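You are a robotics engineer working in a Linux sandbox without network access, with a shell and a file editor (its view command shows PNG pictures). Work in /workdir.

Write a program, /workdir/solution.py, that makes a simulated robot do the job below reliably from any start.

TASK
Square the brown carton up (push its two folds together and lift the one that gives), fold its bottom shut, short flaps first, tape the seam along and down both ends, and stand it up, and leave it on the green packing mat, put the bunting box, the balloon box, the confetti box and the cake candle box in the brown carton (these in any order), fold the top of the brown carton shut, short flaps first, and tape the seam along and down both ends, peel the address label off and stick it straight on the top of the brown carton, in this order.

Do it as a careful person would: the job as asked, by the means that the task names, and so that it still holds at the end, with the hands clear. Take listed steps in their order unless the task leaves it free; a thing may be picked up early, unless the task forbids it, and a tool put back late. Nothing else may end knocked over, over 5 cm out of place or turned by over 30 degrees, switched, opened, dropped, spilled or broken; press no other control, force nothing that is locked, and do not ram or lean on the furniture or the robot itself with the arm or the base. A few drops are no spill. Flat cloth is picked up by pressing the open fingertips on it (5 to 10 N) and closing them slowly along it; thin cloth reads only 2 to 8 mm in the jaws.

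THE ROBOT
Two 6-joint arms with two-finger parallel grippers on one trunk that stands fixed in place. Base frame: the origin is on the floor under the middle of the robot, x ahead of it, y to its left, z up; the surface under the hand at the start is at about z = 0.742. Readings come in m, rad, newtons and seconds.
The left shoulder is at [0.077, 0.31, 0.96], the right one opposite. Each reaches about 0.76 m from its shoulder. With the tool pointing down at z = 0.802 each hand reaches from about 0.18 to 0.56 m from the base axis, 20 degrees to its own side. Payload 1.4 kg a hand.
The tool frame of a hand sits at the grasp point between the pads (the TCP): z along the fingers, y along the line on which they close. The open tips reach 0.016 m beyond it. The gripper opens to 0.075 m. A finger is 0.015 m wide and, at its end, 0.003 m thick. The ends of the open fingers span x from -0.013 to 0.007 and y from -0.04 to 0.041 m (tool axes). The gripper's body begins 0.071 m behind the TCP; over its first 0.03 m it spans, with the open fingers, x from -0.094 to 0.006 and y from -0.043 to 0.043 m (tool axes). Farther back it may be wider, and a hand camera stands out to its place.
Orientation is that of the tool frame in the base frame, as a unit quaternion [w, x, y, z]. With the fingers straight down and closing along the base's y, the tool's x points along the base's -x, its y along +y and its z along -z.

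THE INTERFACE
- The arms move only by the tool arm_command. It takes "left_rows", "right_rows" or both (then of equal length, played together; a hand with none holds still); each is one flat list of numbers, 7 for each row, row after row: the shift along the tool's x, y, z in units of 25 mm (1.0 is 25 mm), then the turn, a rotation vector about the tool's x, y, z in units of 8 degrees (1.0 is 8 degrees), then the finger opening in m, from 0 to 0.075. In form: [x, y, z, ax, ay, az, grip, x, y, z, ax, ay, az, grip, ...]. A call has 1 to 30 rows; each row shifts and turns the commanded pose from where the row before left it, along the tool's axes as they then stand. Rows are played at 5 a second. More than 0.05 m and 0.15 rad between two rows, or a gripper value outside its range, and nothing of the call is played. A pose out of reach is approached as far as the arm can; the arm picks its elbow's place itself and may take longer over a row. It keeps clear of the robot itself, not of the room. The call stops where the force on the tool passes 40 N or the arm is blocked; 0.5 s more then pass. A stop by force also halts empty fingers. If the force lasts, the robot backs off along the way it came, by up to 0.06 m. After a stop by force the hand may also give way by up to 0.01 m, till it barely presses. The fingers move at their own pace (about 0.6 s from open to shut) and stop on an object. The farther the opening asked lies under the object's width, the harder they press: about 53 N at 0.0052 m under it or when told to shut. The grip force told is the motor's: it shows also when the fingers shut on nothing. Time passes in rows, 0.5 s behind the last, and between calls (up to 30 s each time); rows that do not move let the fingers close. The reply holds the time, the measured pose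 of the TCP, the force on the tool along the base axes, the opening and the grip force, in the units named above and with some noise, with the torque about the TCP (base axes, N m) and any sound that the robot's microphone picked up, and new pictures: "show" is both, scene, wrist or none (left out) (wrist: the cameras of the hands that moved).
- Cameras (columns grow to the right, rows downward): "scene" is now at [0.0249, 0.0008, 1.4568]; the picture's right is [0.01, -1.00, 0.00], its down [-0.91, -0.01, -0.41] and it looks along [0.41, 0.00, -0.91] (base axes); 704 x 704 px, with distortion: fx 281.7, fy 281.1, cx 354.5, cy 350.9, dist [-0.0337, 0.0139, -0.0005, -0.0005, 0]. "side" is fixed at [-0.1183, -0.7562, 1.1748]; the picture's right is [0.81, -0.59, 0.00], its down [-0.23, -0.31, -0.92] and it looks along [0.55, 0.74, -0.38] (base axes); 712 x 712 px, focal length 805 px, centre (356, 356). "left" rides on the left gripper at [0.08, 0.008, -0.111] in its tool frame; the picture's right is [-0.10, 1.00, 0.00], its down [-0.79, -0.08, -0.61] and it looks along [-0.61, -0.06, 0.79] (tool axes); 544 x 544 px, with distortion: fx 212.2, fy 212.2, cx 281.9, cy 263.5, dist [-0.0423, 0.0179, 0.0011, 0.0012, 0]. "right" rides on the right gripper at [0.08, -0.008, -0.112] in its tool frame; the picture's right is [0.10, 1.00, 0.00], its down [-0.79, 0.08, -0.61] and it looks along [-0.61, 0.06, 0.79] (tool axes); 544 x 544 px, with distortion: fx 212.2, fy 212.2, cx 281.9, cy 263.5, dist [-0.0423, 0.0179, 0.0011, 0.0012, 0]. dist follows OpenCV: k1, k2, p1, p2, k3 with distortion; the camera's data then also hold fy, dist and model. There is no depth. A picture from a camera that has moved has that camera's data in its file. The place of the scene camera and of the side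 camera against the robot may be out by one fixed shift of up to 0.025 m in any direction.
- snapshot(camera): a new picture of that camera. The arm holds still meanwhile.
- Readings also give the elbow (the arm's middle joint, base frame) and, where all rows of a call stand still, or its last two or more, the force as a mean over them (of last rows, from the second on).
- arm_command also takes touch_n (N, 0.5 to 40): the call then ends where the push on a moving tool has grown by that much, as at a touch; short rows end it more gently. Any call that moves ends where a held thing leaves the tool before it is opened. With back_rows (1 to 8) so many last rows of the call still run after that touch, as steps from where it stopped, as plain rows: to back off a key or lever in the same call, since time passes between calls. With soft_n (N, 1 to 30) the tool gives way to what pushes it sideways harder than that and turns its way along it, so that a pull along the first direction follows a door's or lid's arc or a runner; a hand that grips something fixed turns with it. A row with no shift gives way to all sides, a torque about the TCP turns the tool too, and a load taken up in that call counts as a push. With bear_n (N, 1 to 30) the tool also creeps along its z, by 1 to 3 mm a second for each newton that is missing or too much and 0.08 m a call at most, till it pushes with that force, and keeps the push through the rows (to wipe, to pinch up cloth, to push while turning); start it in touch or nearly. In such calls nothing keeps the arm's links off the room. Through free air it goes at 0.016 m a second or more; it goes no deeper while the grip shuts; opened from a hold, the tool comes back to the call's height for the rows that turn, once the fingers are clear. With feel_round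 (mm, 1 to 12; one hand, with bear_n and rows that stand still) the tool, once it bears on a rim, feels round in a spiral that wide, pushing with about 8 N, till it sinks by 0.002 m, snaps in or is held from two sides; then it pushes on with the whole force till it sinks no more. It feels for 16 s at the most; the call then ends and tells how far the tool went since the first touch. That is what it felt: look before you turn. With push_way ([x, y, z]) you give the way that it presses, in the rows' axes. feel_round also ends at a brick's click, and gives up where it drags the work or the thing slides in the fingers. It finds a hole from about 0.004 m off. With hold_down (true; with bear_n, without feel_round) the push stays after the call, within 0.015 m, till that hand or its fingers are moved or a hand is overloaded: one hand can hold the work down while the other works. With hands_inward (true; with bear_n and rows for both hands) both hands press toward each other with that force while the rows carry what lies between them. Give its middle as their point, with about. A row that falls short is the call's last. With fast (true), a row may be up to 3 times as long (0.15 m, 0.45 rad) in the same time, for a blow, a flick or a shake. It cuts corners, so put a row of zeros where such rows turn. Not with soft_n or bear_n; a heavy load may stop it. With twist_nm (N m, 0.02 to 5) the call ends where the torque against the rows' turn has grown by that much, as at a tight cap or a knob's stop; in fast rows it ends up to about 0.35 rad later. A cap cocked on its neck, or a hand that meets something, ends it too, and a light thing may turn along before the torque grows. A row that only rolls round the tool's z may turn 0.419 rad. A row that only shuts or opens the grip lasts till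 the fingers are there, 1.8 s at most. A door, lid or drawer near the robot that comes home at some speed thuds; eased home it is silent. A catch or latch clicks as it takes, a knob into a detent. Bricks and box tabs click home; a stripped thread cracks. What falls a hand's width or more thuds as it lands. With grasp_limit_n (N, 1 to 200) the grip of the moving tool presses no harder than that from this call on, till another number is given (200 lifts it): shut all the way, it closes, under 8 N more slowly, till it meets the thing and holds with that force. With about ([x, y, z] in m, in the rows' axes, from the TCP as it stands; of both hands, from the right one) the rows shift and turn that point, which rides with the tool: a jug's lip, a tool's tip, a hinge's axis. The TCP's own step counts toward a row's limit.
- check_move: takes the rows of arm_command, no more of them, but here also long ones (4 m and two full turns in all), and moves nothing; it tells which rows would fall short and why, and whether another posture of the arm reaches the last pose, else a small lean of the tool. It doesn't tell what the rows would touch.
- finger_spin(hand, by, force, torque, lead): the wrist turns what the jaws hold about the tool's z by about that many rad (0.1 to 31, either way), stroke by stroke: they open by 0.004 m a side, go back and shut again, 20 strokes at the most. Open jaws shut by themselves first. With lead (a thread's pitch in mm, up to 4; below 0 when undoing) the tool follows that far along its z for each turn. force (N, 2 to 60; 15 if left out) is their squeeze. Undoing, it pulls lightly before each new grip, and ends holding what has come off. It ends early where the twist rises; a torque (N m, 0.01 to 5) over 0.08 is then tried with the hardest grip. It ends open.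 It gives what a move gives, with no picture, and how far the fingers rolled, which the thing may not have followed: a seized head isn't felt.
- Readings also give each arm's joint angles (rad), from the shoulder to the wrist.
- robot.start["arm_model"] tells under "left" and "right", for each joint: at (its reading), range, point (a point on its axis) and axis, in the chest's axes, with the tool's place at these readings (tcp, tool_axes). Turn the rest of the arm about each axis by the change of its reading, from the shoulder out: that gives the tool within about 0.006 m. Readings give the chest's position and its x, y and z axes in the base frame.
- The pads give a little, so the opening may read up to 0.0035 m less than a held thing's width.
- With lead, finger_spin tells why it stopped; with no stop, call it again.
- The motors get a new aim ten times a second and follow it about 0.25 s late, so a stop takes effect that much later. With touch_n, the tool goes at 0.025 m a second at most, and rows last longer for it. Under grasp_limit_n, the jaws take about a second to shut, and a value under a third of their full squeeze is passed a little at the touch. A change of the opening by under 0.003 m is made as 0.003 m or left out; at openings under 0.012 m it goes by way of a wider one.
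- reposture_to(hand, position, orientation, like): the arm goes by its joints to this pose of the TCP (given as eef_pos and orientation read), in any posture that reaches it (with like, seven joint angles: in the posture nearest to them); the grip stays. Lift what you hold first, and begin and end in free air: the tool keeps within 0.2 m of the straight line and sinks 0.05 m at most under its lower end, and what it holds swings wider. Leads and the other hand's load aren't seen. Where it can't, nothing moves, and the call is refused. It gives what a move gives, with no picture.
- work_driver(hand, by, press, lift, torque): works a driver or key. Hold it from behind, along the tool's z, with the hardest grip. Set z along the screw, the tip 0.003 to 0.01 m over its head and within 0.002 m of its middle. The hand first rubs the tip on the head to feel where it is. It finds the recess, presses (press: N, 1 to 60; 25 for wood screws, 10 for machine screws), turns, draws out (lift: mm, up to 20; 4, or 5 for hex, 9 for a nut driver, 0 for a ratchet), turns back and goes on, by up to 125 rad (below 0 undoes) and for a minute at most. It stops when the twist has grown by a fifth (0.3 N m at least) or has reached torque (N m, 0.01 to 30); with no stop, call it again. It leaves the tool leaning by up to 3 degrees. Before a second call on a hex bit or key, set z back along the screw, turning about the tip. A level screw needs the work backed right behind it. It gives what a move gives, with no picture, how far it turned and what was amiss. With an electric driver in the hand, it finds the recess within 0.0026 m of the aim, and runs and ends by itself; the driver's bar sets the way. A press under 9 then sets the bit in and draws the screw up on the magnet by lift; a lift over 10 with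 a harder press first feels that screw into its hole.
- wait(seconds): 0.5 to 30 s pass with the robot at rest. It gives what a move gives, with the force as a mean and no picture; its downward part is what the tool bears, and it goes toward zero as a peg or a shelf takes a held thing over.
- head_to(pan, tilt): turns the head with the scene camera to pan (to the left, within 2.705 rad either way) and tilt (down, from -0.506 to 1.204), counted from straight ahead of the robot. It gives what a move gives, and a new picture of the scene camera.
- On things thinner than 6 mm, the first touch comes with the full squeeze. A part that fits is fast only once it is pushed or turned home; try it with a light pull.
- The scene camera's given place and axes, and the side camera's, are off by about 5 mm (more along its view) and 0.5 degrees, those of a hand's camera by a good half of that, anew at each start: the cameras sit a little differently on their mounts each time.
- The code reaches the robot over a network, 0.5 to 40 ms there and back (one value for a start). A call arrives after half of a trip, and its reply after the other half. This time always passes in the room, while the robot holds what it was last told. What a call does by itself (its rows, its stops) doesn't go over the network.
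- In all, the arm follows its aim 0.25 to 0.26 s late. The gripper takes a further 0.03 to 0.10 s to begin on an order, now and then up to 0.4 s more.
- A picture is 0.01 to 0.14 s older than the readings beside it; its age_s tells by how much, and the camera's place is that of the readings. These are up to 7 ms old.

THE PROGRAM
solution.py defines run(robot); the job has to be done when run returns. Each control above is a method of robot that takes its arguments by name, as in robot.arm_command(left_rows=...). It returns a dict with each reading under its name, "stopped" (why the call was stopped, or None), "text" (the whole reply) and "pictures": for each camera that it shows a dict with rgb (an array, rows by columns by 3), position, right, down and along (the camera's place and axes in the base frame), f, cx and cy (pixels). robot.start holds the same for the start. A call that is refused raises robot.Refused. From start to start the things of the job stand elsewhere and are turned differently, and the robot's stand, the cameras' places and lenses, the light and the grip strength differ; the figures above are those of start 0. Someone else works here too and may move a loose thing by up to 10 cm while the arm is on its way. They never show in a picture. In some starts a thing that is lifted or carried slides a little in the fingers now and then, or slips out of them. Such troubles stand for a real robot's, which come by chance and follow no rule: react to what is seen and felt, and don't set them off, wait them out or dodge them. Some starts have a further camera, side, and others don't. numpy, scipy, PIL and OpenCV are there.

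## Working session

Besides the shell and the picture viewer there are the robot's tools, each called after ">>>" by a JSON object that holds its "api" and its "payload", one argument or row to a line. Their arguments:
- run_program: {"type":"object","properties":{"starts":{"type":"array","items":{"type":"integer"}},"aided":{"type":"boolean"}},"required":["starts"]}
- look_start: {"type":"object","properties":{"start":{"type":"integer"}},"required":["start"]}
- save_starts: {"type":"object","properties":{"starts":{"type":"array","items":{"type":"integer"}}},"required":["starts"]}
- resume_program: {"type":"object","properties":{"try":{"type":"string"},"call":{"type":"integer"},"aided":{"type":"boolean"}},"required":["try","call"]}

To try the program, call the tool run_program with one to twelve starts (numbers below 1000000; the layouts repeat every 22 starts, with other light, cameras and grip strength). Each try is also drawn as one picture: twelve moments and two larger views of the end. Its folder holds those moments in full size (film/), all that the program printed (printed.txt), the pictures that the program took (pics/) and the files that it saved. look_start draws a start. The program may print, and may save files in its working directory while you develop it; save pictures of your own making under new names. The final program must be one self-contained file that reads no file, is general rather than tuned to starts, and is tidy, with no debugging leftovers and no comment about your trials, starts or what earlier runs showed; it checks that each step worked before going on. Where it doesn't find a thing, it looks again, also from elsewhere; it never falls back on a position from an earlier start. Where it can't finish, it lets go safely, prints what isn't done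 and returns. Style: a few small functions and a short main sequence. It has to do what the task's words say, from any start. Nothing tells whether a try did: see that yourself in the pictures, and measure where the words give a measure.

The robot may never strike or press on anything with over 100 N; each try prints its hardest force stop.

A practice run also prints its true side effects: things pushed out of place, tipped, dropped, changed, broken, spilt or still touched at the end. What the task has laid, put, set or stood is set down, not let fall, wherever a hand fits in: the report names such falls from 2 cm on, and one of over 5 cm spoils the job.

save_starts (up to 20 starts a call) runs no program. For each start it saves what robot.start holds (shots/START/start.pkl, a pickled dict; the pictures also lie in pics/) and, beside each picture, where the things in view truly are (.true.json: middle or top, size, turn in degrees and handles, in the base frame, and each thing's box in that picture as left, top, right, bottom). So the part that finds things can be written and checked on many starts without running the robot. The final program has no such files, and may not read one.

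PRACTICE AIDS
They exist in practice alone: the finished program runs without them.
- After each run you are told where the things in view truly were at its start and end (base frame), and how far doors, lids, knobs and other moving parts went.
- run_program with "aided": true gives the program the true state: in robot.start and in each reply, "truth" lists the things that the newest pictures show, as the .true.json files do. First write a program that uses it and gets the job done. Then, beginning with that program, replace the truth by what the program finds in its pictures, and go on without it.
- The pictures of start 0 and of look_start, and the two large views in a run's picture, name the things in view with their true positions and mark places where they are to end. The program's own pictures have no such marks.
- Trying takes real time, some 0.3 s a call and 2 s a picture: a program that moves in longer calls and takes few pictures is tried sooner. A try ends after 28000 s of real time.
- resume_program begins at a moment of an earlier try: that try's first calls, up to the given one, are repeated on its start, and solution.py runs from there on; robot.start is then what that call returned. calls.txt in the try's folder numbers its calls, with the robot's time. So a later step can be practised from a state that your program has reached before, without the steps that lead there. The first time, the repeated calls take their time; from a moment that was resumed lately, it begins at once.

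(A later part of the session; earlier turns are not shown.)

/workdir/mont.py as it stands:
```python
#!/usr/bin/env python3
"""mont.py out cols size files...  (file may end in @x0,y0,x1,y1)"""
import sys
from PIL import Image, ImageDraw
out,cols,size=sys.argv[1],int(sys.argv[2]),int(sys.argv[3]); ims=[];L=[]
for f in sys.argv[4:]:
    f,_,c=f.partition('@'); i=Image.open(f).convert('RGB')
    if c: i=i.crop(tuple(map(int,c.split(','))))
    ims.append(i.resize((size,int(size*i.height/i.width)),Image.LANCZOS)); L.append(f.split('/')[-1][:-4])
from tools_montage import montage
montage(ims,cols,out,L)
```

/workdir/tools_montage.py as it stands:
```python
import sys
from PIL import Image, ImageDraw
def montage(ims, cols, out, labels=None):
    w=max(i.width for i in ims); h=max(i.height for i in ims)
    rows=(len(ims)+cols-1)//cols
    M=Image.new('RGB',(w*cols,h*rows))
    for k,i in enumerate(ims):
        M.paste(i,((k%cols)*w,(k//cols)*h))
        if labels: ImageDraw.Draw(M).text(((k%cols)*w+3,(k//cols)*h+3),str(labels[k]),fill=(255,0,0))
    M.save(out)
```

>>> {"api": "resume_program", "payload": {
  "try": "019_start18",
  "call": 27,
  "aided": true
}}

```text
start 18: the program ran to its end; ended at 75 s after 20 calls; force stops 0; side effects: post gun is still touched; picture: runs/023_start18/film.png
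truly, at the start (base frame, m): brown carton middle [0.413, -0.004, 0.744], turned -1.0 degrees; green packing mat top [0.435, 0.0, 0.742], turned -90.0 degrees; bunting box middle [0.44, 0.447, 0.755], turned 96.0 degrees; brown carton inside top [0.413, -0.049, 0.82], turned -1.0 degrees; balloon box middle [0.337, -0.312, 0.758], turned 85.0 degrees; confetti box middle [0.334, -0.422, 0.757], turned -65.0 degrees; cake candle box middle [0.357, 0.327, 0.751], turned 117.0 degrees; address label middle [0.569, 0.35, 0.816], turned -94.0 degrees; brown carton left bottom flap middle [0.382, -0.088, 0.75], turned to 0.0 degrees (shut 90.0, open 0.0); brown carton front bottom flap middle [0.412, -0.093, 0.744], turned to 0.0 degrees (shut 90.0, open 0.0); brown carton left wall middle [0.383, -0.004, 0.75], turned to 2.0 degrees (shut 90.0, open 0.0); brown carton left top flap middle [0.384, 0.081, 0.75], turned to 0.0 degrees (shut 90.0, open 0.0); brown carton front top flap middle [0.415, 0.085, 0.744], turned to 0.0 degrees (shut 90.0, open 0.0); brown carton back bottom flap middle [0.562, -0.095, 0.753], turned to 0.0 degrees (shut 90.0, open 0.0); brown carton back wall middle [0.563, -0.006, 0.753], turned to 178.0 degrees (shut 90.0, open 0.0); red tape gun middle [0.573, -0.387, 0.769], turned 29.0 degrees
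truly, at the end (base frame, m): brown carton middle [0.413, -0.004, 0.744], turned -1.0 degrees; green packing mat top [0.435, 0.0, 0.742], turned -90.0 degrees; bunting box middle [0.44, 0.447, 0.755], turned 96.0 degrees; brown carton inside top [0.413, -0.049, 0.82], turned -1.0 degrees; balloon box middle [0.337, -0.312, 0.758], turned 85.0 degrees; confetti box middle [0.334, -0.422, 0.757], turned -65.0 degrees; cake candle box middle [0.357, 0.327, 0.751], turned 117.0 degrees; address label middle [0.569, 0.35, 0.816], turned -94.0 degrees; red tape gun middle [0.425, -0.044, 0.957], turned -27.0 degrees; brown carton left wall middle [0.383, -0.004, 0.75], turned to 2.0 degrees (shut 90.0, open 0.0); brown carton left bottom flap middle [0.382, -0.088, 0.75], turned to 0.0 degrees (shut 90.0, open 0.0); brown carton left top flap middle [0.384, 0.081, 0.75], turned to 0.0 degrees (shut 90.0, open 0.0); brown carton front bottom flap middle [0.412, -0.093, 0.744], turned to 0.0 degrees (shut 90.0, open 0.0); brown carton front top flap middle [0.415, 0.085, 0.744], turned to 0.0 degrees (shut 90.0, open 0.0); brown carton back wall middle [0.563, -0.006, 0.753], turned to 178.0 degrees (shut 90.0, open 0.0); brown carton back bottom flap middle [0.562, -0.095, 0.753], turned to 0.0 degrees (shut 90.0, open 0.0)
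truly, parts that move: brown carton left bottom flap turns from 90 (shut) to 0 (open) degrees: 0 at the start, 0 to 0 on the way, 0 at the end; brown carton front bottom flap turns from 90 (shut) to 0 (open) degrees: 0 at the start, 0 to 0 on the way, 0 at the end; brown carton left wall turns from 90 (shut) to 0 (open) degrees: 2 at the start, 2 to 2 on the way, 2 at the end; brown carton left top flap turns from 90 (shut) to 0 (open) degrees: 0 at the start, 0 to 0 on the way, 0 at the end; brown carton front top flap turns from 90 (shut) to 0 (open) degrees: 0 at the start, 0 to 0 on the way, 0 at the end; brown carton back bottom flap turns from 90 (shut) to 0 (open) degrees: 0 at the start, 0 to 0 on the way, 0 at the end; brown carton back wall turns from 90 (shut) to 0 (open) degrees: 178 at the start, 178 to 178 on the way, 178 at the end; brown carton back top flap turns from 90 (shut) to 0 (open) degrees: 0 at the start, 0 to 0 on the way, 0 at the end
```

```bash
cd /workdir && d=$(ls -d runs/*/|tail -1); cat $d/log.txt | grep -v chk | cut -c1-420; ./mont.py v/m1.png 4 400 $(ls $d/pics/*_side.png $d/pics/*_left.png $d/pics/*_right.png | tail -8)
```

```text
[31] gripped L [0.203 0.501 0.992] [ 0. -0. -0.] R [ 0.516 -0.439  0.764] [ 0. -0.  2.] 
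       back B=0, back wall=178, front B=0, left B=0, red tape gun [0.573, -0.388, 0.769] y30.0 t0, right B=-0
0.0218 51.6 {'name': 'red tape gun', 'centre': [0.573, -0.388, 0.769], 'size': [0.307, 0.125, 0.058], 'yaw': 30.0, 'tilt': 0, 'foot_top_z': [0.74, 0.798], 'handles': [[0.5, -0.449, 0.769]]}
[33] lifted L [0.203 0.501 0.992] [-0. -0. -0.] R [ 0.508 -0.44   0.856] [ 0.  0. -5.] 
       back B=0, front B=0, left B=0, red tape gun [0.565, -0.389, 0.855] y29.0 t3, right B=-0
0.0218 [ 0.15  0.13 -4.89] [-0.29  0.32 -0.01] {'name': 'red tape gun', 'centre': [0.565, -0.389, 0.855], 'size': [0.307, 0.125, 0.058], 'yaw': 29.0, 'tilt': 3, 'foot_top_z': [0.819, 0.892], 'handles': [[0.491, -0.45, 0.859]]} (array([ 0.508, -0.44 ,  0.856]), array([[-0.837, -0.48 ,  0.265],
       [-0.455,  0.877,  0.153],
       [-0.305,  0.007, -0.952]]))
== checkpoint gun call 33
[37] lying L [0.203 0.501 0.992] [ 1. -1. -1.] R [ 0.352 -0.126  0.895] [ 1.  1. -3.] 
       back B=0, back wall=178, front B=0, front T=0, left B=0, left T=0, left wall=2, red tape gun [0.374, -0.052, 0.895] y61.0 t3
[ 1.   1.1 -2.6] [-0.39  0.16  0.01] {'name': 'red tape gun', 'centre': [0.374, -0.052, 0.895], 'size': [0.307, 0.125, 0.058], 'yaw': 61.0, 'tilt': 3, 'foot_top_z': [0.858, 0.933], 'handles': [[0.343, -0.142, 0.9]]} (array([ 0.352, -0.126,  0.895]), array([[-0.478, -0.867,  0.141],
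       [-0.826,  0.498,  0.265],
       [-0.3  ,  0.01 , -0.954]]))
[44] up L [0.202 0.501 0.991] [-1.  1. -1.] R [ 0.359 -0.003  0.945] [ 1.  1. -3.] 
       back B=0, back wall=178, front B=0, front T=0, left B=0, left T=0, left wall=2, red tape gun [0.425, -0.045, 0.957] y-27.0 t85
[ 0.7  0.7 -3.3] [ 0.19  0.34 -0.01] {'name': 'red tape gun', 'centre': [0.425, -0.045, 0.957], 'size': [0.307, 0.125, 0.058], 'yaw': -27.0, 'tilt': 85, 'foot_top_z': [0.884, 1.031], 'handles': [[0.34, -0.004, 0.946]]} (array([ 0.359, -0.003,  0.945]), array([[-0.685,  0.098,  0.722],
       [ 0.728,  0.044,  0.684],
       [ 0.036,  0.994, -0.101]]))
== checkpoint up call 47
```

View /workdir/v/m1.png

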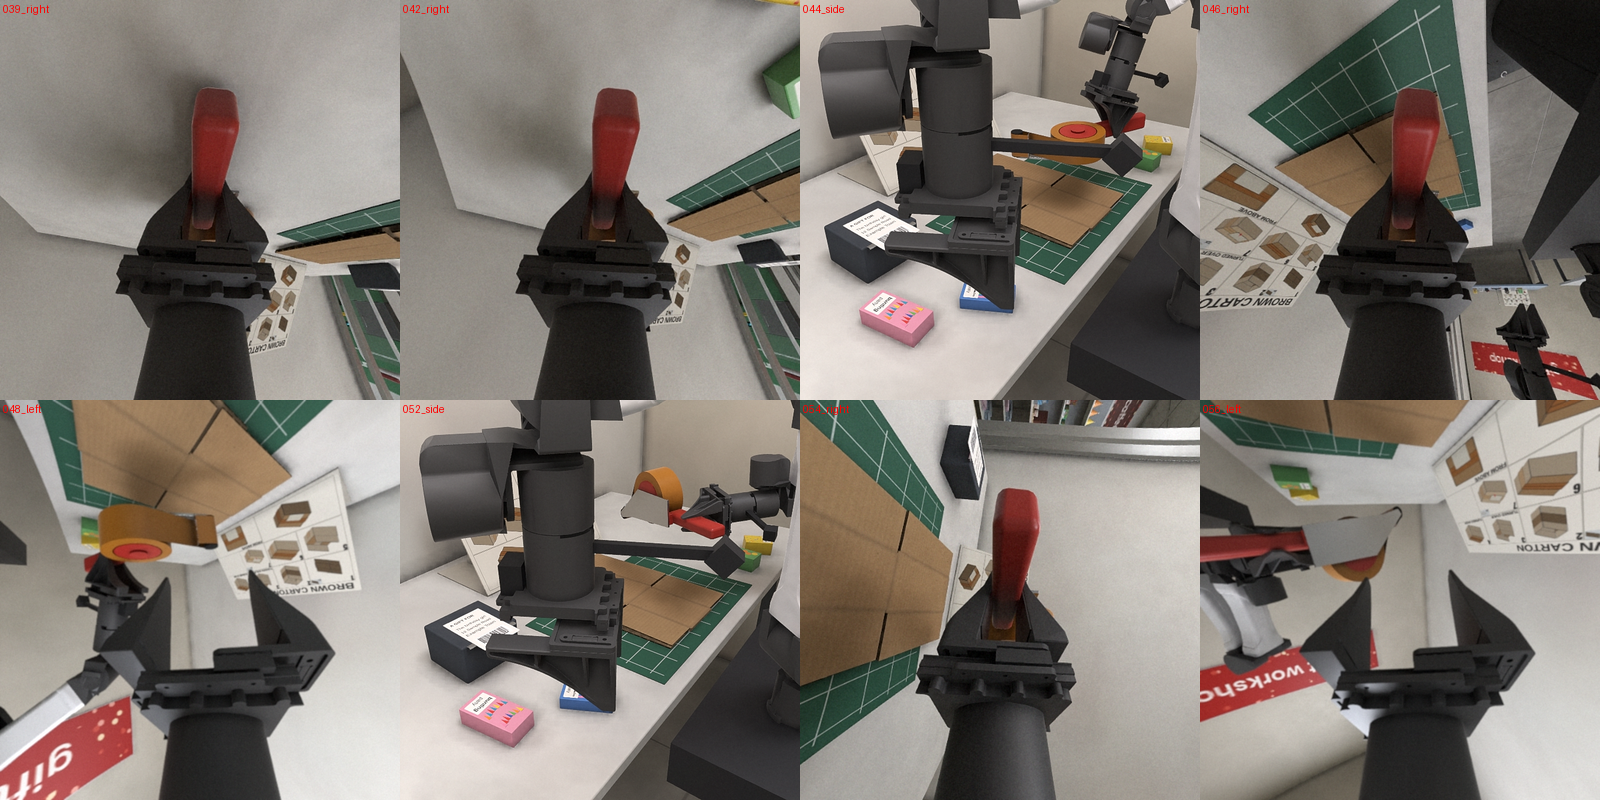

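```bash
cd /workdir && ls && wc -l src/*.py && cat build.sh && cat src/a_geom.py
```

```text
D7.pkl
__pycache__
a1.py
a2.py
build.sh
dev.py
dry.py
e1.py
e2.py
e3.py
e4.py
e5.py
e6.py
e7.py
kin.py
last.sh
lay.py
lib0.py
mont.py
p1.py
pics
runs
shots
solution.py
src
start0
t1.py
tgrid.py
tools_montage.py
v
vis0.py
  146 src/a_geom.py
  125 src/b_cam.py
  174 src/c_move.py
   64 src/z_dev.py
  509 total
#!/bin/bash
cd /workdir; cat src/[a-y]_*.py src/z_dev.py $1 > solution.py; python3 -m py_compile solution.py
import copy

import cv2
import numpy as np
from scipy.optimize import least_squares
from scipy.spatial.transform import Rotation

DEG = np.pi / 180
SIDE = {"left": 1, "right": -1}
OPEN, TIP = 0.075, 0.016


class Failed(Exception):
    """A step that cannot be finished."""


# ---------------------------------------------------------------- geometry

def V(*a):
    return np.array(a, float)


X, Y, Z = np.eye(3)
DOWN = np.diag([-1.0, 1.0, -1.0])


def unit(v):
    return np.asarray(v, float) / np.linalg.norm(v)


def rot(v):
    return cv2.Rodrigues(np.asarray(v, float))[0]


def rotvec(R):
    return Rotation.from_matrix(R).as_rotvec()


def wrap(a, period=2 * np.pi):
    return (a + period / 2) % period - period / 2


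def frame(z, x):
    """The tool axes with the fingers along z and the camera's side toward x."""
    z = unit(z)
    x = unit(x - z * (x @ z))
    return np.column_stack([x, np.cross(z, x), z])


def between(a, b, t):
    return a[0] + (b[0] - a[0]) * t, a[1] @ rot(rotvec(a[1].T @ b[1]) * t)


# ---------------------------------------------------------------- arm kinematics

LOW = V(-2.583, -1.536, 0.035, -1.536, 0.035, -2.059)
HIGH = V(2.583, 2.059, 3.054, 1.536, 3.107, 2.059)
UPPER, FORE = 0.264, np.hypot(0.245, 0.06)
CAMERA = V(0.08, 0, -0.111)


def shoulder(side):
    return V(0.06, 0.3 * SIDE[side], 0.96)


def joints_for(side, p, R):
    """The six joint angles for a tool pose, and the room left to the nearest limit."""
    w = p - 0.1662 * R[:, 2] - 0.044 * R[:, 0] - shoulder(side)
    yaw = np.arctan2(w[1], w[0])
    A = rot(-yaw * Z) @ R
    swing, pitch = np.arcsin(np.clip(A[1, 2], -1, 1)), np.arctan2(-A[2, 2], A[0, 2])
    B = rot(-swing * Z) @ rot(-pitch * Y) @ A
    r, z = np.hypot(w[0], w[1]) - 0.02 - 0.074 * np.cos(pitch), w[2] + 0.074 * np.sin(pitch)
    d = np.hypot(r, z)
    lift = np.arctan2(r, z) - np.arccos(np.clip((UPPER**2 + d * d - FORE**2) / (2 * UPPER * d), -1, 1))
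    fore = np.arctan2(UPPER * np.cos(lift) - z, r - UPPER * np.sin(lift)) + np.arctan2(0.06, 0.245)
    q = V(yaw, lift, fore - lift + np.pi / 2, pitch - fore, swing + np.pi / 2, np.arctan2(B[2, 1], B[1, 1]))
    return q, min((q - LOW).min(), (HIGH - q).min(), (0.511 - d) * 8)


def chain(side, q):
    """The tool's pose for six joint angles, with a point on each joint's axis and the axes."""
    links = [(Z, 0, 0.02 * X), (Y, 0, UPPER * Z), (Y, np.pi / 2, V(0.245, 0, 0.06)),
             (Y, 0, 0.074 * X), (Z, np.pi / 2, 0 * X), (X, 0, 0 * X)]
    p, R, points, axes = shoulder(side), np.eye(3), [], []
    for angle, (axis, zero, link) in zip(q, links):
        points.append(p)
        axes.append(R @ axis)
        R = R @ rot(axis * (angle - zero))
        p = p + R @ link
    R = R @ rot(Y * np.pi / 2)
    return p + R @ V(0.044, 0, 0.1662), R, np.array(points), np.array(axes)


def error_terms(side, p, R):
    """How joint offsets, sag, the arm's seat and the camera's seat each shift and turn the tool."""
    _, _, P, A = chain(side, joints_for(side, p, R)[0])
    J = np.vstack([np.cross(A, p - P).T, A.T])
    masses = [((P[1] + P[2]) / 2, 1.0, 1), ((P[2] + P[3]) / 2, 0.9, 2), (P[4], 0.5, 3), (P[4] + R[:, 2] * 0.06, 0.8, 5)]
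    load = [sum(np.cross(c - P[i], -9.8 * m * Z) @ A[i] for c, m, k in masses if k >= i) for i in range(6)]
    seat, lens = np.eye(6), np.kron(np.eye(2), R)
    seat[:3, 3:] = np.cross(np.eye(3), p - P[0]).T
    lens[:3, 3:] = np.cross(R.T, -R @ CAMERA).T
    return np.hstack([J, (J * load)[:, 1:5], seat, lens])


ERROR_MEAN = np.r_[np.zeros(6), 0.001, 0.0, 0.011, 0.007, np.zeros(12)]
ERROR_SPREAD = np.r_[0.015, 0.015, 0.02, 0.03, 0.03, 0.03, 0.001, 0.001, 0.004, 0.006,
                     0.012, 0.012, 0.004, 0.01, 0.01, 0.012, [0.002] * 3, [0.005] * 3]


# ---------------------------------------------------------------- the room that an arm takes

FINGER = np.array([(0, 0.002, 0.013, 0.004), (-0.004, 0.003, 0, 0.007), (0, 0.005, -0.02, 0.007), (-0.025, 0.005, -0.02, 0.007),
                   (-0.002, 0.008, -0.04, 0.009), (-0.045, 0.008, -0.04, 0.009), (-0.002, 0.015, -0.057, 0.009),
                   (-0.045, 0.015, -0.057, 0.009), (-0.087, 0.015, -0.057, 0.009)])
PALM = np.array([(x, y, -0.074, 0.013) for x in (-0.005, -0.045, -0.085) for y in (-0.031, 0, 0.031)]
                + [(-0.044, 0, z, 0.031) for z in (-0.1, -0.13, -0.165)]
                + [(0.015, 0, -0.122, 0.008), (0.045, 0, -0.122, 0.008), (0.087, 0, -0.12, 0.019)])


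def balls(side, pose, opening=0.0):
    """Balls (x, y, z, radius) that fill the hand and the arm; the first two are the fingertips."""
    p, R = pose
    fingers = np.stack([(FINGER + [0, opening / 2, 0, 0]) * [1, s, 1, 1] for s in (1, -1)], 1).reshape(-1, 4)
    hand = np.vstack([fingers, PALM])
    _, _, P, A = chain(side, joints_for(side, p, R)[0])
    arm = [(*(P[4] + A[4] * 0.06), 0.04), (*(P[4] + (P[3] - P[4]) * 0.6), 0.036), (*P[3], 0.04), (*P[2], 0.05)]
    bend = P[2] + np.cross(unit(P[3] - P[2]), A[2]) * 0.06
    arm += [(*(bend + (P[3] - bend) * t), 0.036) for t in (0.1, 0.3, 0.5, 0.7, 0.85)]
    return np.vstack([np.column_stack([p + hand[:, :3] @ R.T, hand[:, 3]]), arm])


class Block:
    """A box in the room: its middle, its axes and its half sizes."""

    def __init__(self, p, R, half):
        self.p, self.R, self.half = np.asarray(p, float), R, np.asarray(half, float)

    def clearance(self, balls):
        d = abs((balls[:, :3] - self.p) @ self.R) - self.half
        return (np.linalg.norm(np.maximum(d, 0), axis=1) + np.minimum(d.max(1), 0) - balls[:, 3]).min()


PLINTH = Block(V(0.04, 0, 0.816), np.eye(3), V(0.12, 0.45, 0.05))
TABLE = Block(V(0.6, 0, 0.64), np.eye(3), V(0.5, 1, 0.1))
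```

```bash
cd /workdir && cat src/b_cam.py src/c_move.py
```

```text
# ---------------------------------------------------------------- cameras

class Camera:
    """One picture, its colours balanced on the table, with the place it was taken from."""

    def __init__(self, shot):
        self.rgb = shot["rgb"]
        self.p = np.array(shot["position"], float)
        self.R = Rotation.from_matrix(np.column_stack([shot["right"], shot["down"], shot["along"]])).as_matrix()
        self.f, self.c = V(shot["f"], shot.get("fy", shot["f"])), V(shot["cx"], shot["cy"])
        self.k = np.array(shot.get("dist", [0] * 5), float)
        some = self.rgb[::4, ::4].reshape(-1, 3).astype(np.float32)
        grey = some[(np.ptp(some, axis=1) < 0.33 * some.mean(1)) & (some.max(1) < 250)]
        white = np.median(grey[grey.mean(1) >= np.percentile(grey.mean(1), 70)], 0)
        self.image = self.rgb.astype(np.float32) / white

    def pixel(self, P):
        Q = (np.asarray(P, float) - self.p) @ self.R
        depth = np.maximum(Q[..., 2], 1e-3)
        x, y = np.clip(Q[..., 0] / depth, -3, 3), np.clip(Q[..., 1] / depth, -3, 3)
        k, r = self.k, x * x + y * y
        g = 1 + r * (k[0] + r * (k[1] + r * k[4]))
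        return np.stack([x * g + 2 * k[2] * x * y + k[3] * (r + 2 * x * x),
                         y * g + k[2] * (r + 2 * y * y) + 2 * k[3] * x * y], -1) * self.f + self.c

    def ray(self, uv):
        uv = np.asarray(uv, float)
        K = np.array([[self.f[0], 0, self.c[0]], [0, self.f[1], self.c[1]], [0, 0, 1]])
        xy = cv2.undistortPoints(uv.reshape(-1, 1, 2), K, self.k).reshape(uv.shape)
        return np.concatenate([xy, np.ones(xy.shape[:-1] + (1,))], -1) @ self.R.T

    def on_level(self, uv, z):
        d = self.ray(uv)
        return self.p + d * ((z - self.p[2]) / d[..., 2:])

    def moved(self, x, pivot):
        cam, R = copy.copy(self), rot(x[3:6])
        cam.R, cam.p = R @ self.R, pivot + R @ (self.p - pivot) + x[:3]
        return cam


def sample(image, uv):
    """The image's values at these pixels; nan outside it."""
    flat = uv.reshape(len(uv), -1, 2).astype(np.float32)
    out = cv2.remap(image, flat[..., 0], flat[..., 1], cv2.INTER_LINEAR, borderValue=(np.nan,) * 4)
    return out.reshape(uv.shape[:-1] + image.shape[2:])


# ---------------------------------------------------------------- the mat as a measuring grid

MAT = V(0.16, 0.22)


def mat_green(image):
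    r, g, b = np.moveaxis(cv2.blur(image, (3, 3)), -1, 0)
    return (g > 1.2 * r) & (g > 0.98 * b) & (b > 0.92 * r) & (g > 0.14) & (g < 0.75)


def mat_marks(step=0.0125):
    """Points on the mat's printed lines and on its rim, their normals, and which are on the rim."""
    xs, ys = np.arange(-0.1375, 0.14, step), np.arange(-0.1875, 0.19, step)
    marks = [(x, y, 0, 1, 0) for y in np.arange(-4, 5) * 0.05 for x in xs if abs(x % 0.05 - 0.025) > 0.006]
    marks += [(x, y, 1, 0, 0) for x in np.arange(-2.5, 3) * 0.05 for y in ys if abs(wrap(y, 0.05)) > 0.006]
    for s in (1, -1):
        marks += [(x, s * MAT[1], 0, s, 1) for x in np.arange(-0.15, 0.151, step)]
        marks += [(s * MAT[0], y, s, 0, 1) for y in np.arange(-0.2125, 0.213, step)]
    m = np.array(marks)
    return m[:, :2] @ [X, Y], m[:, 2:4] @ [X, Y], m[:, 4] > 0


def rough_mat_fit(cam, mat, pivot, green, spread):
    """The shift and turn of the camera that bring green inside the mat's rim and white outside it."""
    white = cv2.erode((cam.image.min(2) > 0.7).astype(np.uint8), np.ones((7, 7)))

    def rays(mask):
        d = cam.ray(np.argwhere(mask[::5, ::5] > 0)[:, ::-1] * 5.0) if mask[::5, ::5].any() else np.zeros((0, 3))
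        d = d[d[:, 2] < -0.3]
        P = cam.p + d * ((mat[2] - cam.p[2]) / d[:, 2:]) - mat
        return d[(abs(P[:, :2]) < MAT + 0.08).all(1)]

    inside, outside = rays(cv2.erode(green, np.ones((3, 3)))), rays(white)
    d, sign = np.vstack([inside, outside]), np.r_[np.ones(len(inside)), -np.ones(len(outside))]

    def misfit(x):
        p, e = cam.moved(x, pivot).p, d @ rot(x[3:]).T
        P = p + e * ((mat[2] - p[2]) / e[:, 2:]) - mat
        return np.r_[np.maximum(0, sign * (abs(P[:, :2]) - MAT).max(1) + 0.003) / 0.008, 2 * x / spread]

    return least_squares(misfit, np.zeros(6), loss="cauchy", x_scale=spread, max_nfev=25).x


def fit_to_mat(cam, mat, pivot, spread, rough=False):
    """The shift and turn about pivot that put the camera where the mat's lines say, with its covariance."""
    marks, normals, rim = mat_marks()
    green, light = mat_green(cam.image).astype(np.float32), np.ascontiguousarray(cam.image[..., 0])
    x = rough_mat_fit(cam, mat, pivot, green, spread) if rough else np.zeros(6)
    for reach in (0.018, 0.012, 0.007, 0.005):
        now, t, k = cam.moved(x, pivot), np.arange(-reach - 0.006, reach + 0.00601, 0.0005), 12
        uv = now.pixel(mat + marks[:, None] + normals[:, None] * t[:, None])
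        lum, on = cv2.blur(sample(light, uv), (3, 1)), sample(green, uv) > 0.5
        before, after = lum[:, :-2 * k], lum[:, 2 * k:]
        line = (lum[:, k:-k] - np.maximum(before, after)) * (on[:, :-2 * k] & on[:, 2 * k:])
        edge = (lum[:, k + 2:2 - k] - lum[:, k - 2:-k - 2]) * (on[:, :-2 * k] & (after > 0.6)) * 1.5
        score = cv2.blur(np.nan_to_num(np.where(rim[:, None], edge, line)), (3, 1))
        best = score.argmax(1)
        i = np.flatnonzero((score.max(1) > 0.06) & (best > 0) & (best < score.shape[1] - 1)
                           & ((mat + marks - now.p) @ now.R[:, 2] > 0.04))
        if len(i) < 30:
            return None
        a, b, c = (score[i, best[i] + n] for n in (-1, 0, 1))
        found = t[best[i] + k] + 0.00025 * (a - c) / np.minimum(a - 2 * b + c, -1e-6)
        d = (mat + marks[i] + normals[i] * found[:, None] - now.p) @ now.R
        weight = np.minimum(np.linalg.norm(uv[i, -1] - uv[i, 0], axis=1) / np.ptp(t), 1200) / (100 * reach)

        def misfit(x):
            there = cam.moved(x, pivot)
            e = d @ there.R.T
            P = there.p + e * ((mat[2] - there.p[2]) / e[:, 2:]) - mat
            return np.r_[((P - marks[i]) * normals[i]).sum(1) * weight, x / spread]

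        fit = least_squares(misfit, x, loss="cauchy", x_scale=spread)
        x = fit.x
    return (x, np.linalg.inv(fit.jac.T @ fit.jac)) if np.median(abs(fit.fun[:-6])) < 0.8 else None


# ---------------------------------------------------------------- moving

class Hand:
    """One arm: its last commanded pose, and what is known of how its readings differ from the truth."""

    def __init__(self, side, reply):
        self.side, self.s = side, SIDE[side]
        self.read(reply)
        self.aim, self.grip = self.reading, OPEN
        self.error, self.doubt = ERROR_MEAN.copy(), np.diag(ERROR_SPREAD**2)

    def read(self, reply):
        w, x, y, z = reply[self.side + "_orientation"]
        self.reading = np.array(reply[self.side + "_eef_pos"]), Rotation.from_quat([x, y, z, w]).as_matrix()
        self.force = np.array(reply.get(self.side + "_mean force", reply[self.side + "_contact_force"]))
        self.torque, self.opening = np.array(reply[self.side + "_wrist_torque"]), reply[self.side + "_opening"]
        self.squeeze = reply[self.side + "_finger_force"]

    def offset(self, pose, terms=16):
        return error_terms(self.side, *pose)[:, :terms] @ self.error[:terms]

    def to_true(self, pose):
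        e = self.offset(pose)
        return pose[0] + e[:3], rot(e[3:]) @ pose[1]

    def to_reading(self, pose):
        guess = pose
        for _ in range(2):
            e = self.offset(guess)
            guess = pose[0] - e[:3], rot(-e[3:]) @ pose[1]
        return guess

    def learn(self, H, seen, noise):
        gain = self.doubt @ H.T @ np.linalg.inv(H @ self.doubt @ H.T + noise)
        self.error = self.error + gain @ (seen - H @ self.error)
        self.doubt = self.doubt - gain @ H @ self.doubt

    def room(self, pose):
        return joints_for(self.side, *self.to_reading(pose))[1]

    @property
    def pose(self):
        return self.to_true(self.reading)

    @property
    def goal(self):
        return self.to_true(self.aim)


class Rig:
    """The robot, with absolute moves in the frame in which the head camera sees the mat."""

    def __init__(self, robot):
        self.robot, self.reply = robot, robot.start
        self.left, self.right = self.hands = [Hand(side, robot.start) for side in SIDE]
        self.mat = None

    def call(self, name, **args):
        self.reply = getattr(self.robot, name)(**args)
        for hand in self.hands:
            if hand.side + "_eef_pos" in self.reply:
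                hand.read(self.reply)
        return self.reply

    def play(self, tracks, **options):
        """Play one (pose as read, opening) a row for each hand; tell whether something stopped it."""
        length = max(len(track) for track in tracks.values())
        tracks = {hand: track + track[-1:] * (length - len(track)) for hand, track in tracks.items()}
        for first in range(0, length, 30):
            parts, args = {hand: track[first:first + 30] for hand, track in tracks.items()}, {}
            for hand, part in parts.items():
                (p, R), rows = hand.aim, []
                for (p1, R1), grip in part:
                    rows += [*(R.T @ (p1 - p) / 0.025), *(rotvec(R.T @ R1) / (8 * DEG)), grip]
                    p, R = p1, R1
                args[hand.side + "_rows"] = [float(v) for v in rows]
            reply = self.call("arm_command", **args, **options)
            stopped = reply["stopped"] or ("out of reach" if "out of reach" in reply["text"] else None)
            for hand, part in parts.items():
                if stopped and "measured one" in stopped:
                    hand.aim = hand.reading
                elif stopped:
                    poses = [hand.aim] + [pose for pose, _ in part]
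                    fine = [between(a, b, t) for a, b in zip(poses, poses[1:]) for t in np.linspace(0, 1, 11)]
                    hand.aim = min(fine, key=lambda pose: gap(pose, hand.reading))
                else:
                    hand.aim = part[-1][0]
                hand.grip = part[-1][1]
            if stopped:
                return stopped
        return None

    def move(self, paths, speed=0.2, turn=0.7, rest=0, **options):
        """Lead each hand through its waypoints (position, axes[, opening]), in step with the other."""
        legs = max(len(path) for path in paths.values())
        tracks = {hand: [] for hand in paths}
        last = {hand: (hand.aim, hand.grip) for hand in paths}
        for leg in range(legs):
            ends = {hand: (hand.to_reading(path[leg][:2]), path[leg][2] if len(path[leg]) > 2 else last[hand][1])
                    if leg < len(path) else last[hand] for hand, path in paths.items()}
            rows = max(rows_needed(last[hand][0], ends[hand][0], speed, turn) for hand in paths)
            for hand in paths:
                tracks[hand] += [(between(last[hand][0], ends[hand][0], (n + 1) / rows), ends[hand][1])
                                 for n in range(rows)]
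            last = ends
        for hand, track in tracks.items():
            if min(joints_for(hand.side, *pose)[1] for pose, _ in track) < 0:
                raise Failed(f"a move of the {hand.side} hand is out of reach")
            track += track[-1:] * rest
        return self.play(tracks, **options)

    def swing(self, goals, **options):
        """Bring each hand to its pose by turning all joints evenly."""
        tracks = {}
        for hand, goal in goals.items():
            end = hand.to_reading(goal[:2])
            (q0, _), (q1, room) = joints_for(hand.side, *hand.aim), joints_for(hand.side, *end)
            if room < 0:
                raise Failed(f"a pose of the {hand.side} hand is out of reach")
            poses = [chain(hand.side, q0 + (q1 - q0) * t)[:2] for t in np.linspace(0, 1, 13)]
            rows = int(np.ceil(12 * max(max(np.linalg.norm(b[0] - a[0]) / 0.044, np.linalg.norm(rotvec(a[1].T @ b[1])) / 0.14)
                                        for a, b in zip(poses, poses[1:])) + 1e-6))
            grip = goal[2] if len(goal) > 2 else hand.grip
            tracks[hand] = [(chain(hand.side, q0 + (q1 - q0) * (n + 1) / rows)[:2], grip) for n in range(rows)]
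        return self.play(tracks, **options)

    def grip(self, hand, opening, **options):
        self.play({hand: [(hand.aim, opening)] * 2}, **options)
        return hand.opening

    def look(self, hand):
        """A picture of the hand's camera, placed by the mat where that shows; the arm's errors are learnt from it."""
        raw, pivot = Camera(self.call("snapshot", camera=hand.side)["pictures"][hand.side]), hand.reading[0]
        H = error_terms(hand.side, *hand.reading)
        slack = np.r_[[0.0008] * 3, [0.3 * DEG] * 3]
        spread = np.sqrt(np.diag(H @ hand.doubt @ H.T) + slack**2)
        known = H @ hand.error
        cam = raw.moved(known, pivot)
        fit = fit_to_mat(cam, self.mat, pivot + known[:3], 3 * spread, rough=spread[3:].max() > DEG)
        if fit is None or (abs(fit[0]) > 5 * spread).any():
            return cam
        hand.learn(H, known + fit[0], fit[1] + np.diag(slack**2))
        return cam.moved(fit[0], pivot + known[:3])


def gap(a, b):
    return np.linalg.norm(a[0] - b[0]) + 0.1 * np.linalg.norm(a[1] - b[1])


def rows_needed(a, b, speed, turn):
    return int(max(1, np.ceil(np.linalg.norm(b[0] - a[0]) / (0.2 * speed) - 0.02),
                   np.ceil(np.linalg.norm(rotvec(a[1].T @ b[1])) / (0.2 * turn) - 0.02)))


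def parked(hand):
    return V(0.2, 0.5 * hand.s, 0.99), rot(hand.s * 0.5 * Z) @ DOWN


def calibrate(rig):
    """Show each hand's camera the mat from several postures."""
    views = [(-0.07, 0.17, 0.17, -10, 25, 0), (-0.09, 0.10, 0.14, -75, 25, 20), (-0.12, 0.03, 0.13, -20, 5, -25),
             (-0.11, 0.14, 0.14, 50, 25, 25), (-0.02, 0.20, 0.15, -70, 20, -25), (-0.08, 0.12, 0.2, -30, 40, 0)]
    for hand in rig.hands:
        for x, y, z, yaw, pitch, roll in views:
            R = rot(hand.s * yaw * DEG * Z) @ rot(-pitch * DEG * Y) @ rot(hand.s * roll * DEG * X) @ DOWN
            p = rig.mat + V(x, hand.s * y, z)
            while hand.room((p, R)) < 0.1 and p[0] > 0.25:
                p = p - 0.02 * X
            if hand.room((p, R)) > 0.05:
                rig.swing({hand: (p, R)})
                rig.look(hand)
        rig.swing({hand: parked(hand)})
```

```bash
cd /workdir && cat src/z_dev.py e7.py dry.py last.sh mont.py
```

```text
# ================================================================ dev harness
import pickle, os, sys, json, traceback, time
np.set_printoptions(precision=3, suppress=True, linewidth=170)
LOG = open('log.txt', 'w'); DRY = False
def say(*a):
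    print(*a, file=LOG); LOG.flush()
class Counted:
    def __init__(s, robot, n=0): s.r = robot; s.n = n; s.start = robot.start; s.truth = {}; s.note(robot.start)
    def note(s, r):
        s.now = {t['name']: t for t in r.get('truth', [])}
        s.truth.update(s.now)
    def __getattr__(s, name):
        f = getattr(s.r, name)
        def g(**k):
            r = f(**k); s.n += 1; s.note(r)
            if r.get('stopped'): say('   [%d] stop:' % s.n, str(r['stopped'])[:150])
            for line in r.get('text', '').split('\n'):
                if not line.startswith(('left_', 'right_', 'clock', 'chest', 'head', 'left joints', 'right joints', 'stopped in', 'stops so', 'taken')) and line: say('   [%d] text:' % s.n, line[:200])
            return r
        return g
def checkpoint(rig, name, **state):
    robot, reply = rig.robot, rig.reply; rig.robot = rig.reply = None
    pickle.dump(dict(n=robot.n, truth=robot.truth, rig={k: v for k, v in rig.__dict__.items() if k not in ('left', 'right', 'hands')}, hands=[h.__dict__ for h in rig.hands], state=state), open(f'cp_{name}.pkl', 'wb'))
    rig.robot, rig.reply = robot, reply; say('== checkpoint', name, 'call', robot.n)
def restore(robot, path):
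    d = pickle.load(open(path, 'rb')); c = Counted(robot, d['n']); c.truth = {**d['truth'], **c.truth}
    rig = Rig.__new__(Rig); rig.__dict__.update(d['rig']); rig.robot, rig.reply = c, robot.start
    rig.hands = [Hand.__new__(Hand) for _ in range(2)]
    for h, s in zip(rig.hands, d['hands']): h.__dict__.update(s)
    rig.left, rig.right = rig.hands
    globals()['RIG'] = rig
    return rig, d['state']
def tell(rig, tag='', cams=('side',), names=None):
    T = {}
    for c in cams:
        rig.call('snapshot', camera=c); T.update(rig.robot.now)
    out = []
    for n, t in T.items():
        if 'now' in t: out.append(n[13:].replace(' flap', '').replace('bottom', 'B').replace('top', 'T') + '=%.0f' % t['now'])
        elif n in (names or ('brown carton',)): out.append('%s %s y%s t%s' % (n, t.get('centre'), t.get('yaw'), t.get('tilt')))
    say('[%d]' % rig.robot.n, tag, 'L', rig.left.pose[0], rig.left.force.round(0), 'R', rig.right.pose[0], rig.right.force.round(0), '\n      ', ', '.join(sorted(out)))
    return T
def run(robot):
    try: experiment(robot)
    except Exception: say(traceback.format_exc()); print('EXC')
def tip(p,Rm,g=0.0): return (p-Rm[:,2]*TIP,Rm,g)
def flat(T):
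    c=T['brown carton']; C=V(*c['centre'][:2],0.742); a=c['yaw']*DEG; u=V(np.cos(a),np.sin(a),0); return C,u,np.cross(Z,u)
def stiff(rig,h):
    q0=joints_for(h.side,*h.aim)[0]; q1=joints_for(h.side,*h.reading)[0]; p,_,P,A=chain(h.side,q1); J=np.vstack([np.cross(A,p-P).T,A.T])
    say('     ',h.side,'dq',q1-q0,'tau',(J.T@np.r_[h.force,rig.reply[h.side+'_wrist_torque']]).round(2))
def lean(yaw,pitch,cam):
    "fingers point along yaw, pitch below level; cam: camera side: 0 = below/back, +90 = left of heading"
    d=V(np.cos(yaw*DEG),np.sin(yaw*DEG),0); z=d*np.cos(pitch*DEG)-Z*np.sin(pitch*DEG); l=np.cross(Z,d)
    return frame(z,np.cross(l,z)*np.cos(cam*DEG)+l*np.sin(cam*DEG))
def chk(h,pose,tag=''):
    b=balls(h.side,pose[:2],pose[2] if len(pose)>2 else 0); say('   chk',tag,h.side,'room %.2f plinth %.3f table %.3f'%(h.room(pose[:2]),PLINTH.clearance(b),TABLE.clearance(b[4:])))
def fresh(robot):
    rig=Rig(Counted(robot)); globals()['RIG']=rig; return rig
def low(p,Rm,g=0.075):
    "pose that puts the lower finger's tip at p"
    up=Rm[:,1]*np.sign(Rm[2,1]); return (p-Rm[:,2]*TIP+up*(g/2+0.0015),Rm,g)
def experiment(robot):
    rig,st=restore(robot,'/workdir/runs/019_start18/cp_cal.pkl'); L,R=rig.hands; T=rig.robot.truth
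    g=T['red tape gun']; a=g['yaw']*DEG; f=V(np.cos(a),np.sin(a),0); H=V(*g['handles'][0]); N=('red tape gun',)
    RR=lean(g['yaw'],70,0); p=H+0.02*f-0.006*Z; chk(R,(p,RR)); chk(R,(p+0.1*Z,RR))
    rig.swing({R:(p+0.08*Z,RR,0.06)}); rig.move({R:[(p,RR)]},speed=0.08,rest=1); rig.grip(R,0); tell(rig,'gripped',('right',),N); say(R.opening,R.squeeze,rig.robot.truth['red tape gun'])
    rig.move({R:[(p+0.1*Z,RR)]},speed=0.08,rest=3); tell(rig,'lifted',('right',),N); say(R.opening,R.force,R.torque,rig.robot.truth['red tape gun'],R.pose)
    checkpoint(rig,'gun')
    out=[]
    # gun upright: tool level, pointing ahead, nose to the left
    G0=np.column_stack([f,np.cross(Z,f),Z]); K=G0.T@RR; gun=lambda f,l: np.column_stack([unit(f),unit(l),np.cross(unit(f),unit(l))])@K; RU=gun(V(1,-0.5,0),Z)
    for name,(p,Rm),views in (('lying',(V(0.36,-0.12,0.9),lean(60,70,0)),[(V(0.40,0.14,1.0),lean(-50,40,0)),(V(0.42,0.2,0.88),lean(-70,0,0))]),
                          ('up',(V(0.36,0.0,0.97),RU),[(V(0.50,0.12,1.0),lean(-70,20,0)),(V(0.48,0.12,0.9),lean(-60,-10,0))])):
        chk(R,(p,Rm)); rig.swing({R:(p,Rm)}); tell(rig,name,('side','scene','right'),N); say(R.force,R.torque,rig.robot.truth['red tape gun'],R.pose); out.append((rig.robot.n,R.pose,dict(rig.robot.truth['red tape gun'])))
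        for vw in views:
            chk(L,vw)
            if L.room(vw)>0: rig.swing({L:vw}); rig.call('snapshot',camera='left')
        rig.swing({L:parked(L)})
    checkpoint(rig,'up',out=out)
#!/usr/bin/env python3
"""Runs solution.py against a kinematic stand-in, to catch reach errors and typos."""
import os,sys,pickle,numpy as np
from scipy.spatial.transform import Rotation
sys.path.insert(0,"/workdir"); os.makedirs('/tmp/dry',exist_ok=True); os.chdir('/tmp/dry')
G={}; exec(compile(open('/workdir/solution.py').read(),'solution.py','exec'),G)
class Mock:
    Refused=RuntimeError
    def __init__(s):
        s.start=pickle.load(open('/workdir/shots/%s/start.pkl'%(sys.argv[1] if len(sys.argv)>1 else 7),'rb')); s.P={}; s.g={}
    def reply(s,pics=()):
        r=dict(s.start); r['stopped']=None; r['text']=''; r['truth']=[]
        for h in G['RIG'].hands:
            p,R=s.P.get(h.side,h.aim); x,y,z,w=Rotation.from_matrix(R).as_quat()
            r[h.side+'_eef_pos']=list(p); r[h.side+'_orientation']=[w,x,y,z]; r[h.side+'_opening']=s.g.get(h.side,h.grip)
        return r
    def arm_command(s,**k):
        for h in G['RIG'].hands:
            rows=np.reshape(k.get(h.side+'_rows',[]),(-1,7)); p,R=h.aim
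            for r in rows:
                assert np.linalg.norm(r[:3])*0.025<0.0501*(3 if k.get('fast') else 1) and (np.linalg.norm(r[3:6])*8*np.pi/180<0.1501*(3 if k.get('fast') else 1) or np.linalg.norm(r[3:5])<1e-6) and 0<=r[6]<=0.075,r
                p=p+R@r[:3]*0.025; R=R@G['rot'](r[3:6]*8*np.pi/180); s.g[h.side]=r[6]
            s.P[h.side]=(p,R)
        return s.reply()
    def __getattr__(s,n): return lambda **k: s.reply()
G['DRY']=True
G['run'](Mock())
t=open('log.txt').read().split('\n'); print('\n'.join(l[:220] for l in t if not l.startswith(('[','      ')) or l.startswith('[np') or '-v' in sys.argv)[-2500:])
#!/bin/bash
# last.sh: print the newest run's log and make a montage of its side pictures
cd /workdir; d=$(ls -d runs/*/ | tail -1); echo $d; cat $d/log.txt | cut -c1-330
rm -f v/m1.png; cam=${1:-side}; cols=${2:-4}; size=${3:-400}; crop=${4:+@$4}
./mont.py v/m1.png $cols $size $(ls $d/pics/*_$cam.png | grep -v /000_ | tail -${5:-16} | sed "s/$/$crop/")
#!/usr/bin/env python3
"""mont.py out cols size files...  (file may end in @x0,y0,x1,y1)"""
import sys
from PIL import Image, ImageDraw
out,cols,size=sys.argv[1],int(sys.argv[2]),int(sys.argv[3]); ims=[];L=[]
for f in sys.argv[4:]:
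    f,_,c=f.partition('@'); i=Image.open(f).convert('RGB')
    if c: i=i.crop(tuple(map(int,c.split(','))))
    ims.append(i.resize((size,int(size*i.height/i.width)),Image.LANCZOS)); L.append(f.split('/')[-1][:-4])
from tools_montage import montage
montage(ims,cols,out,L)
```

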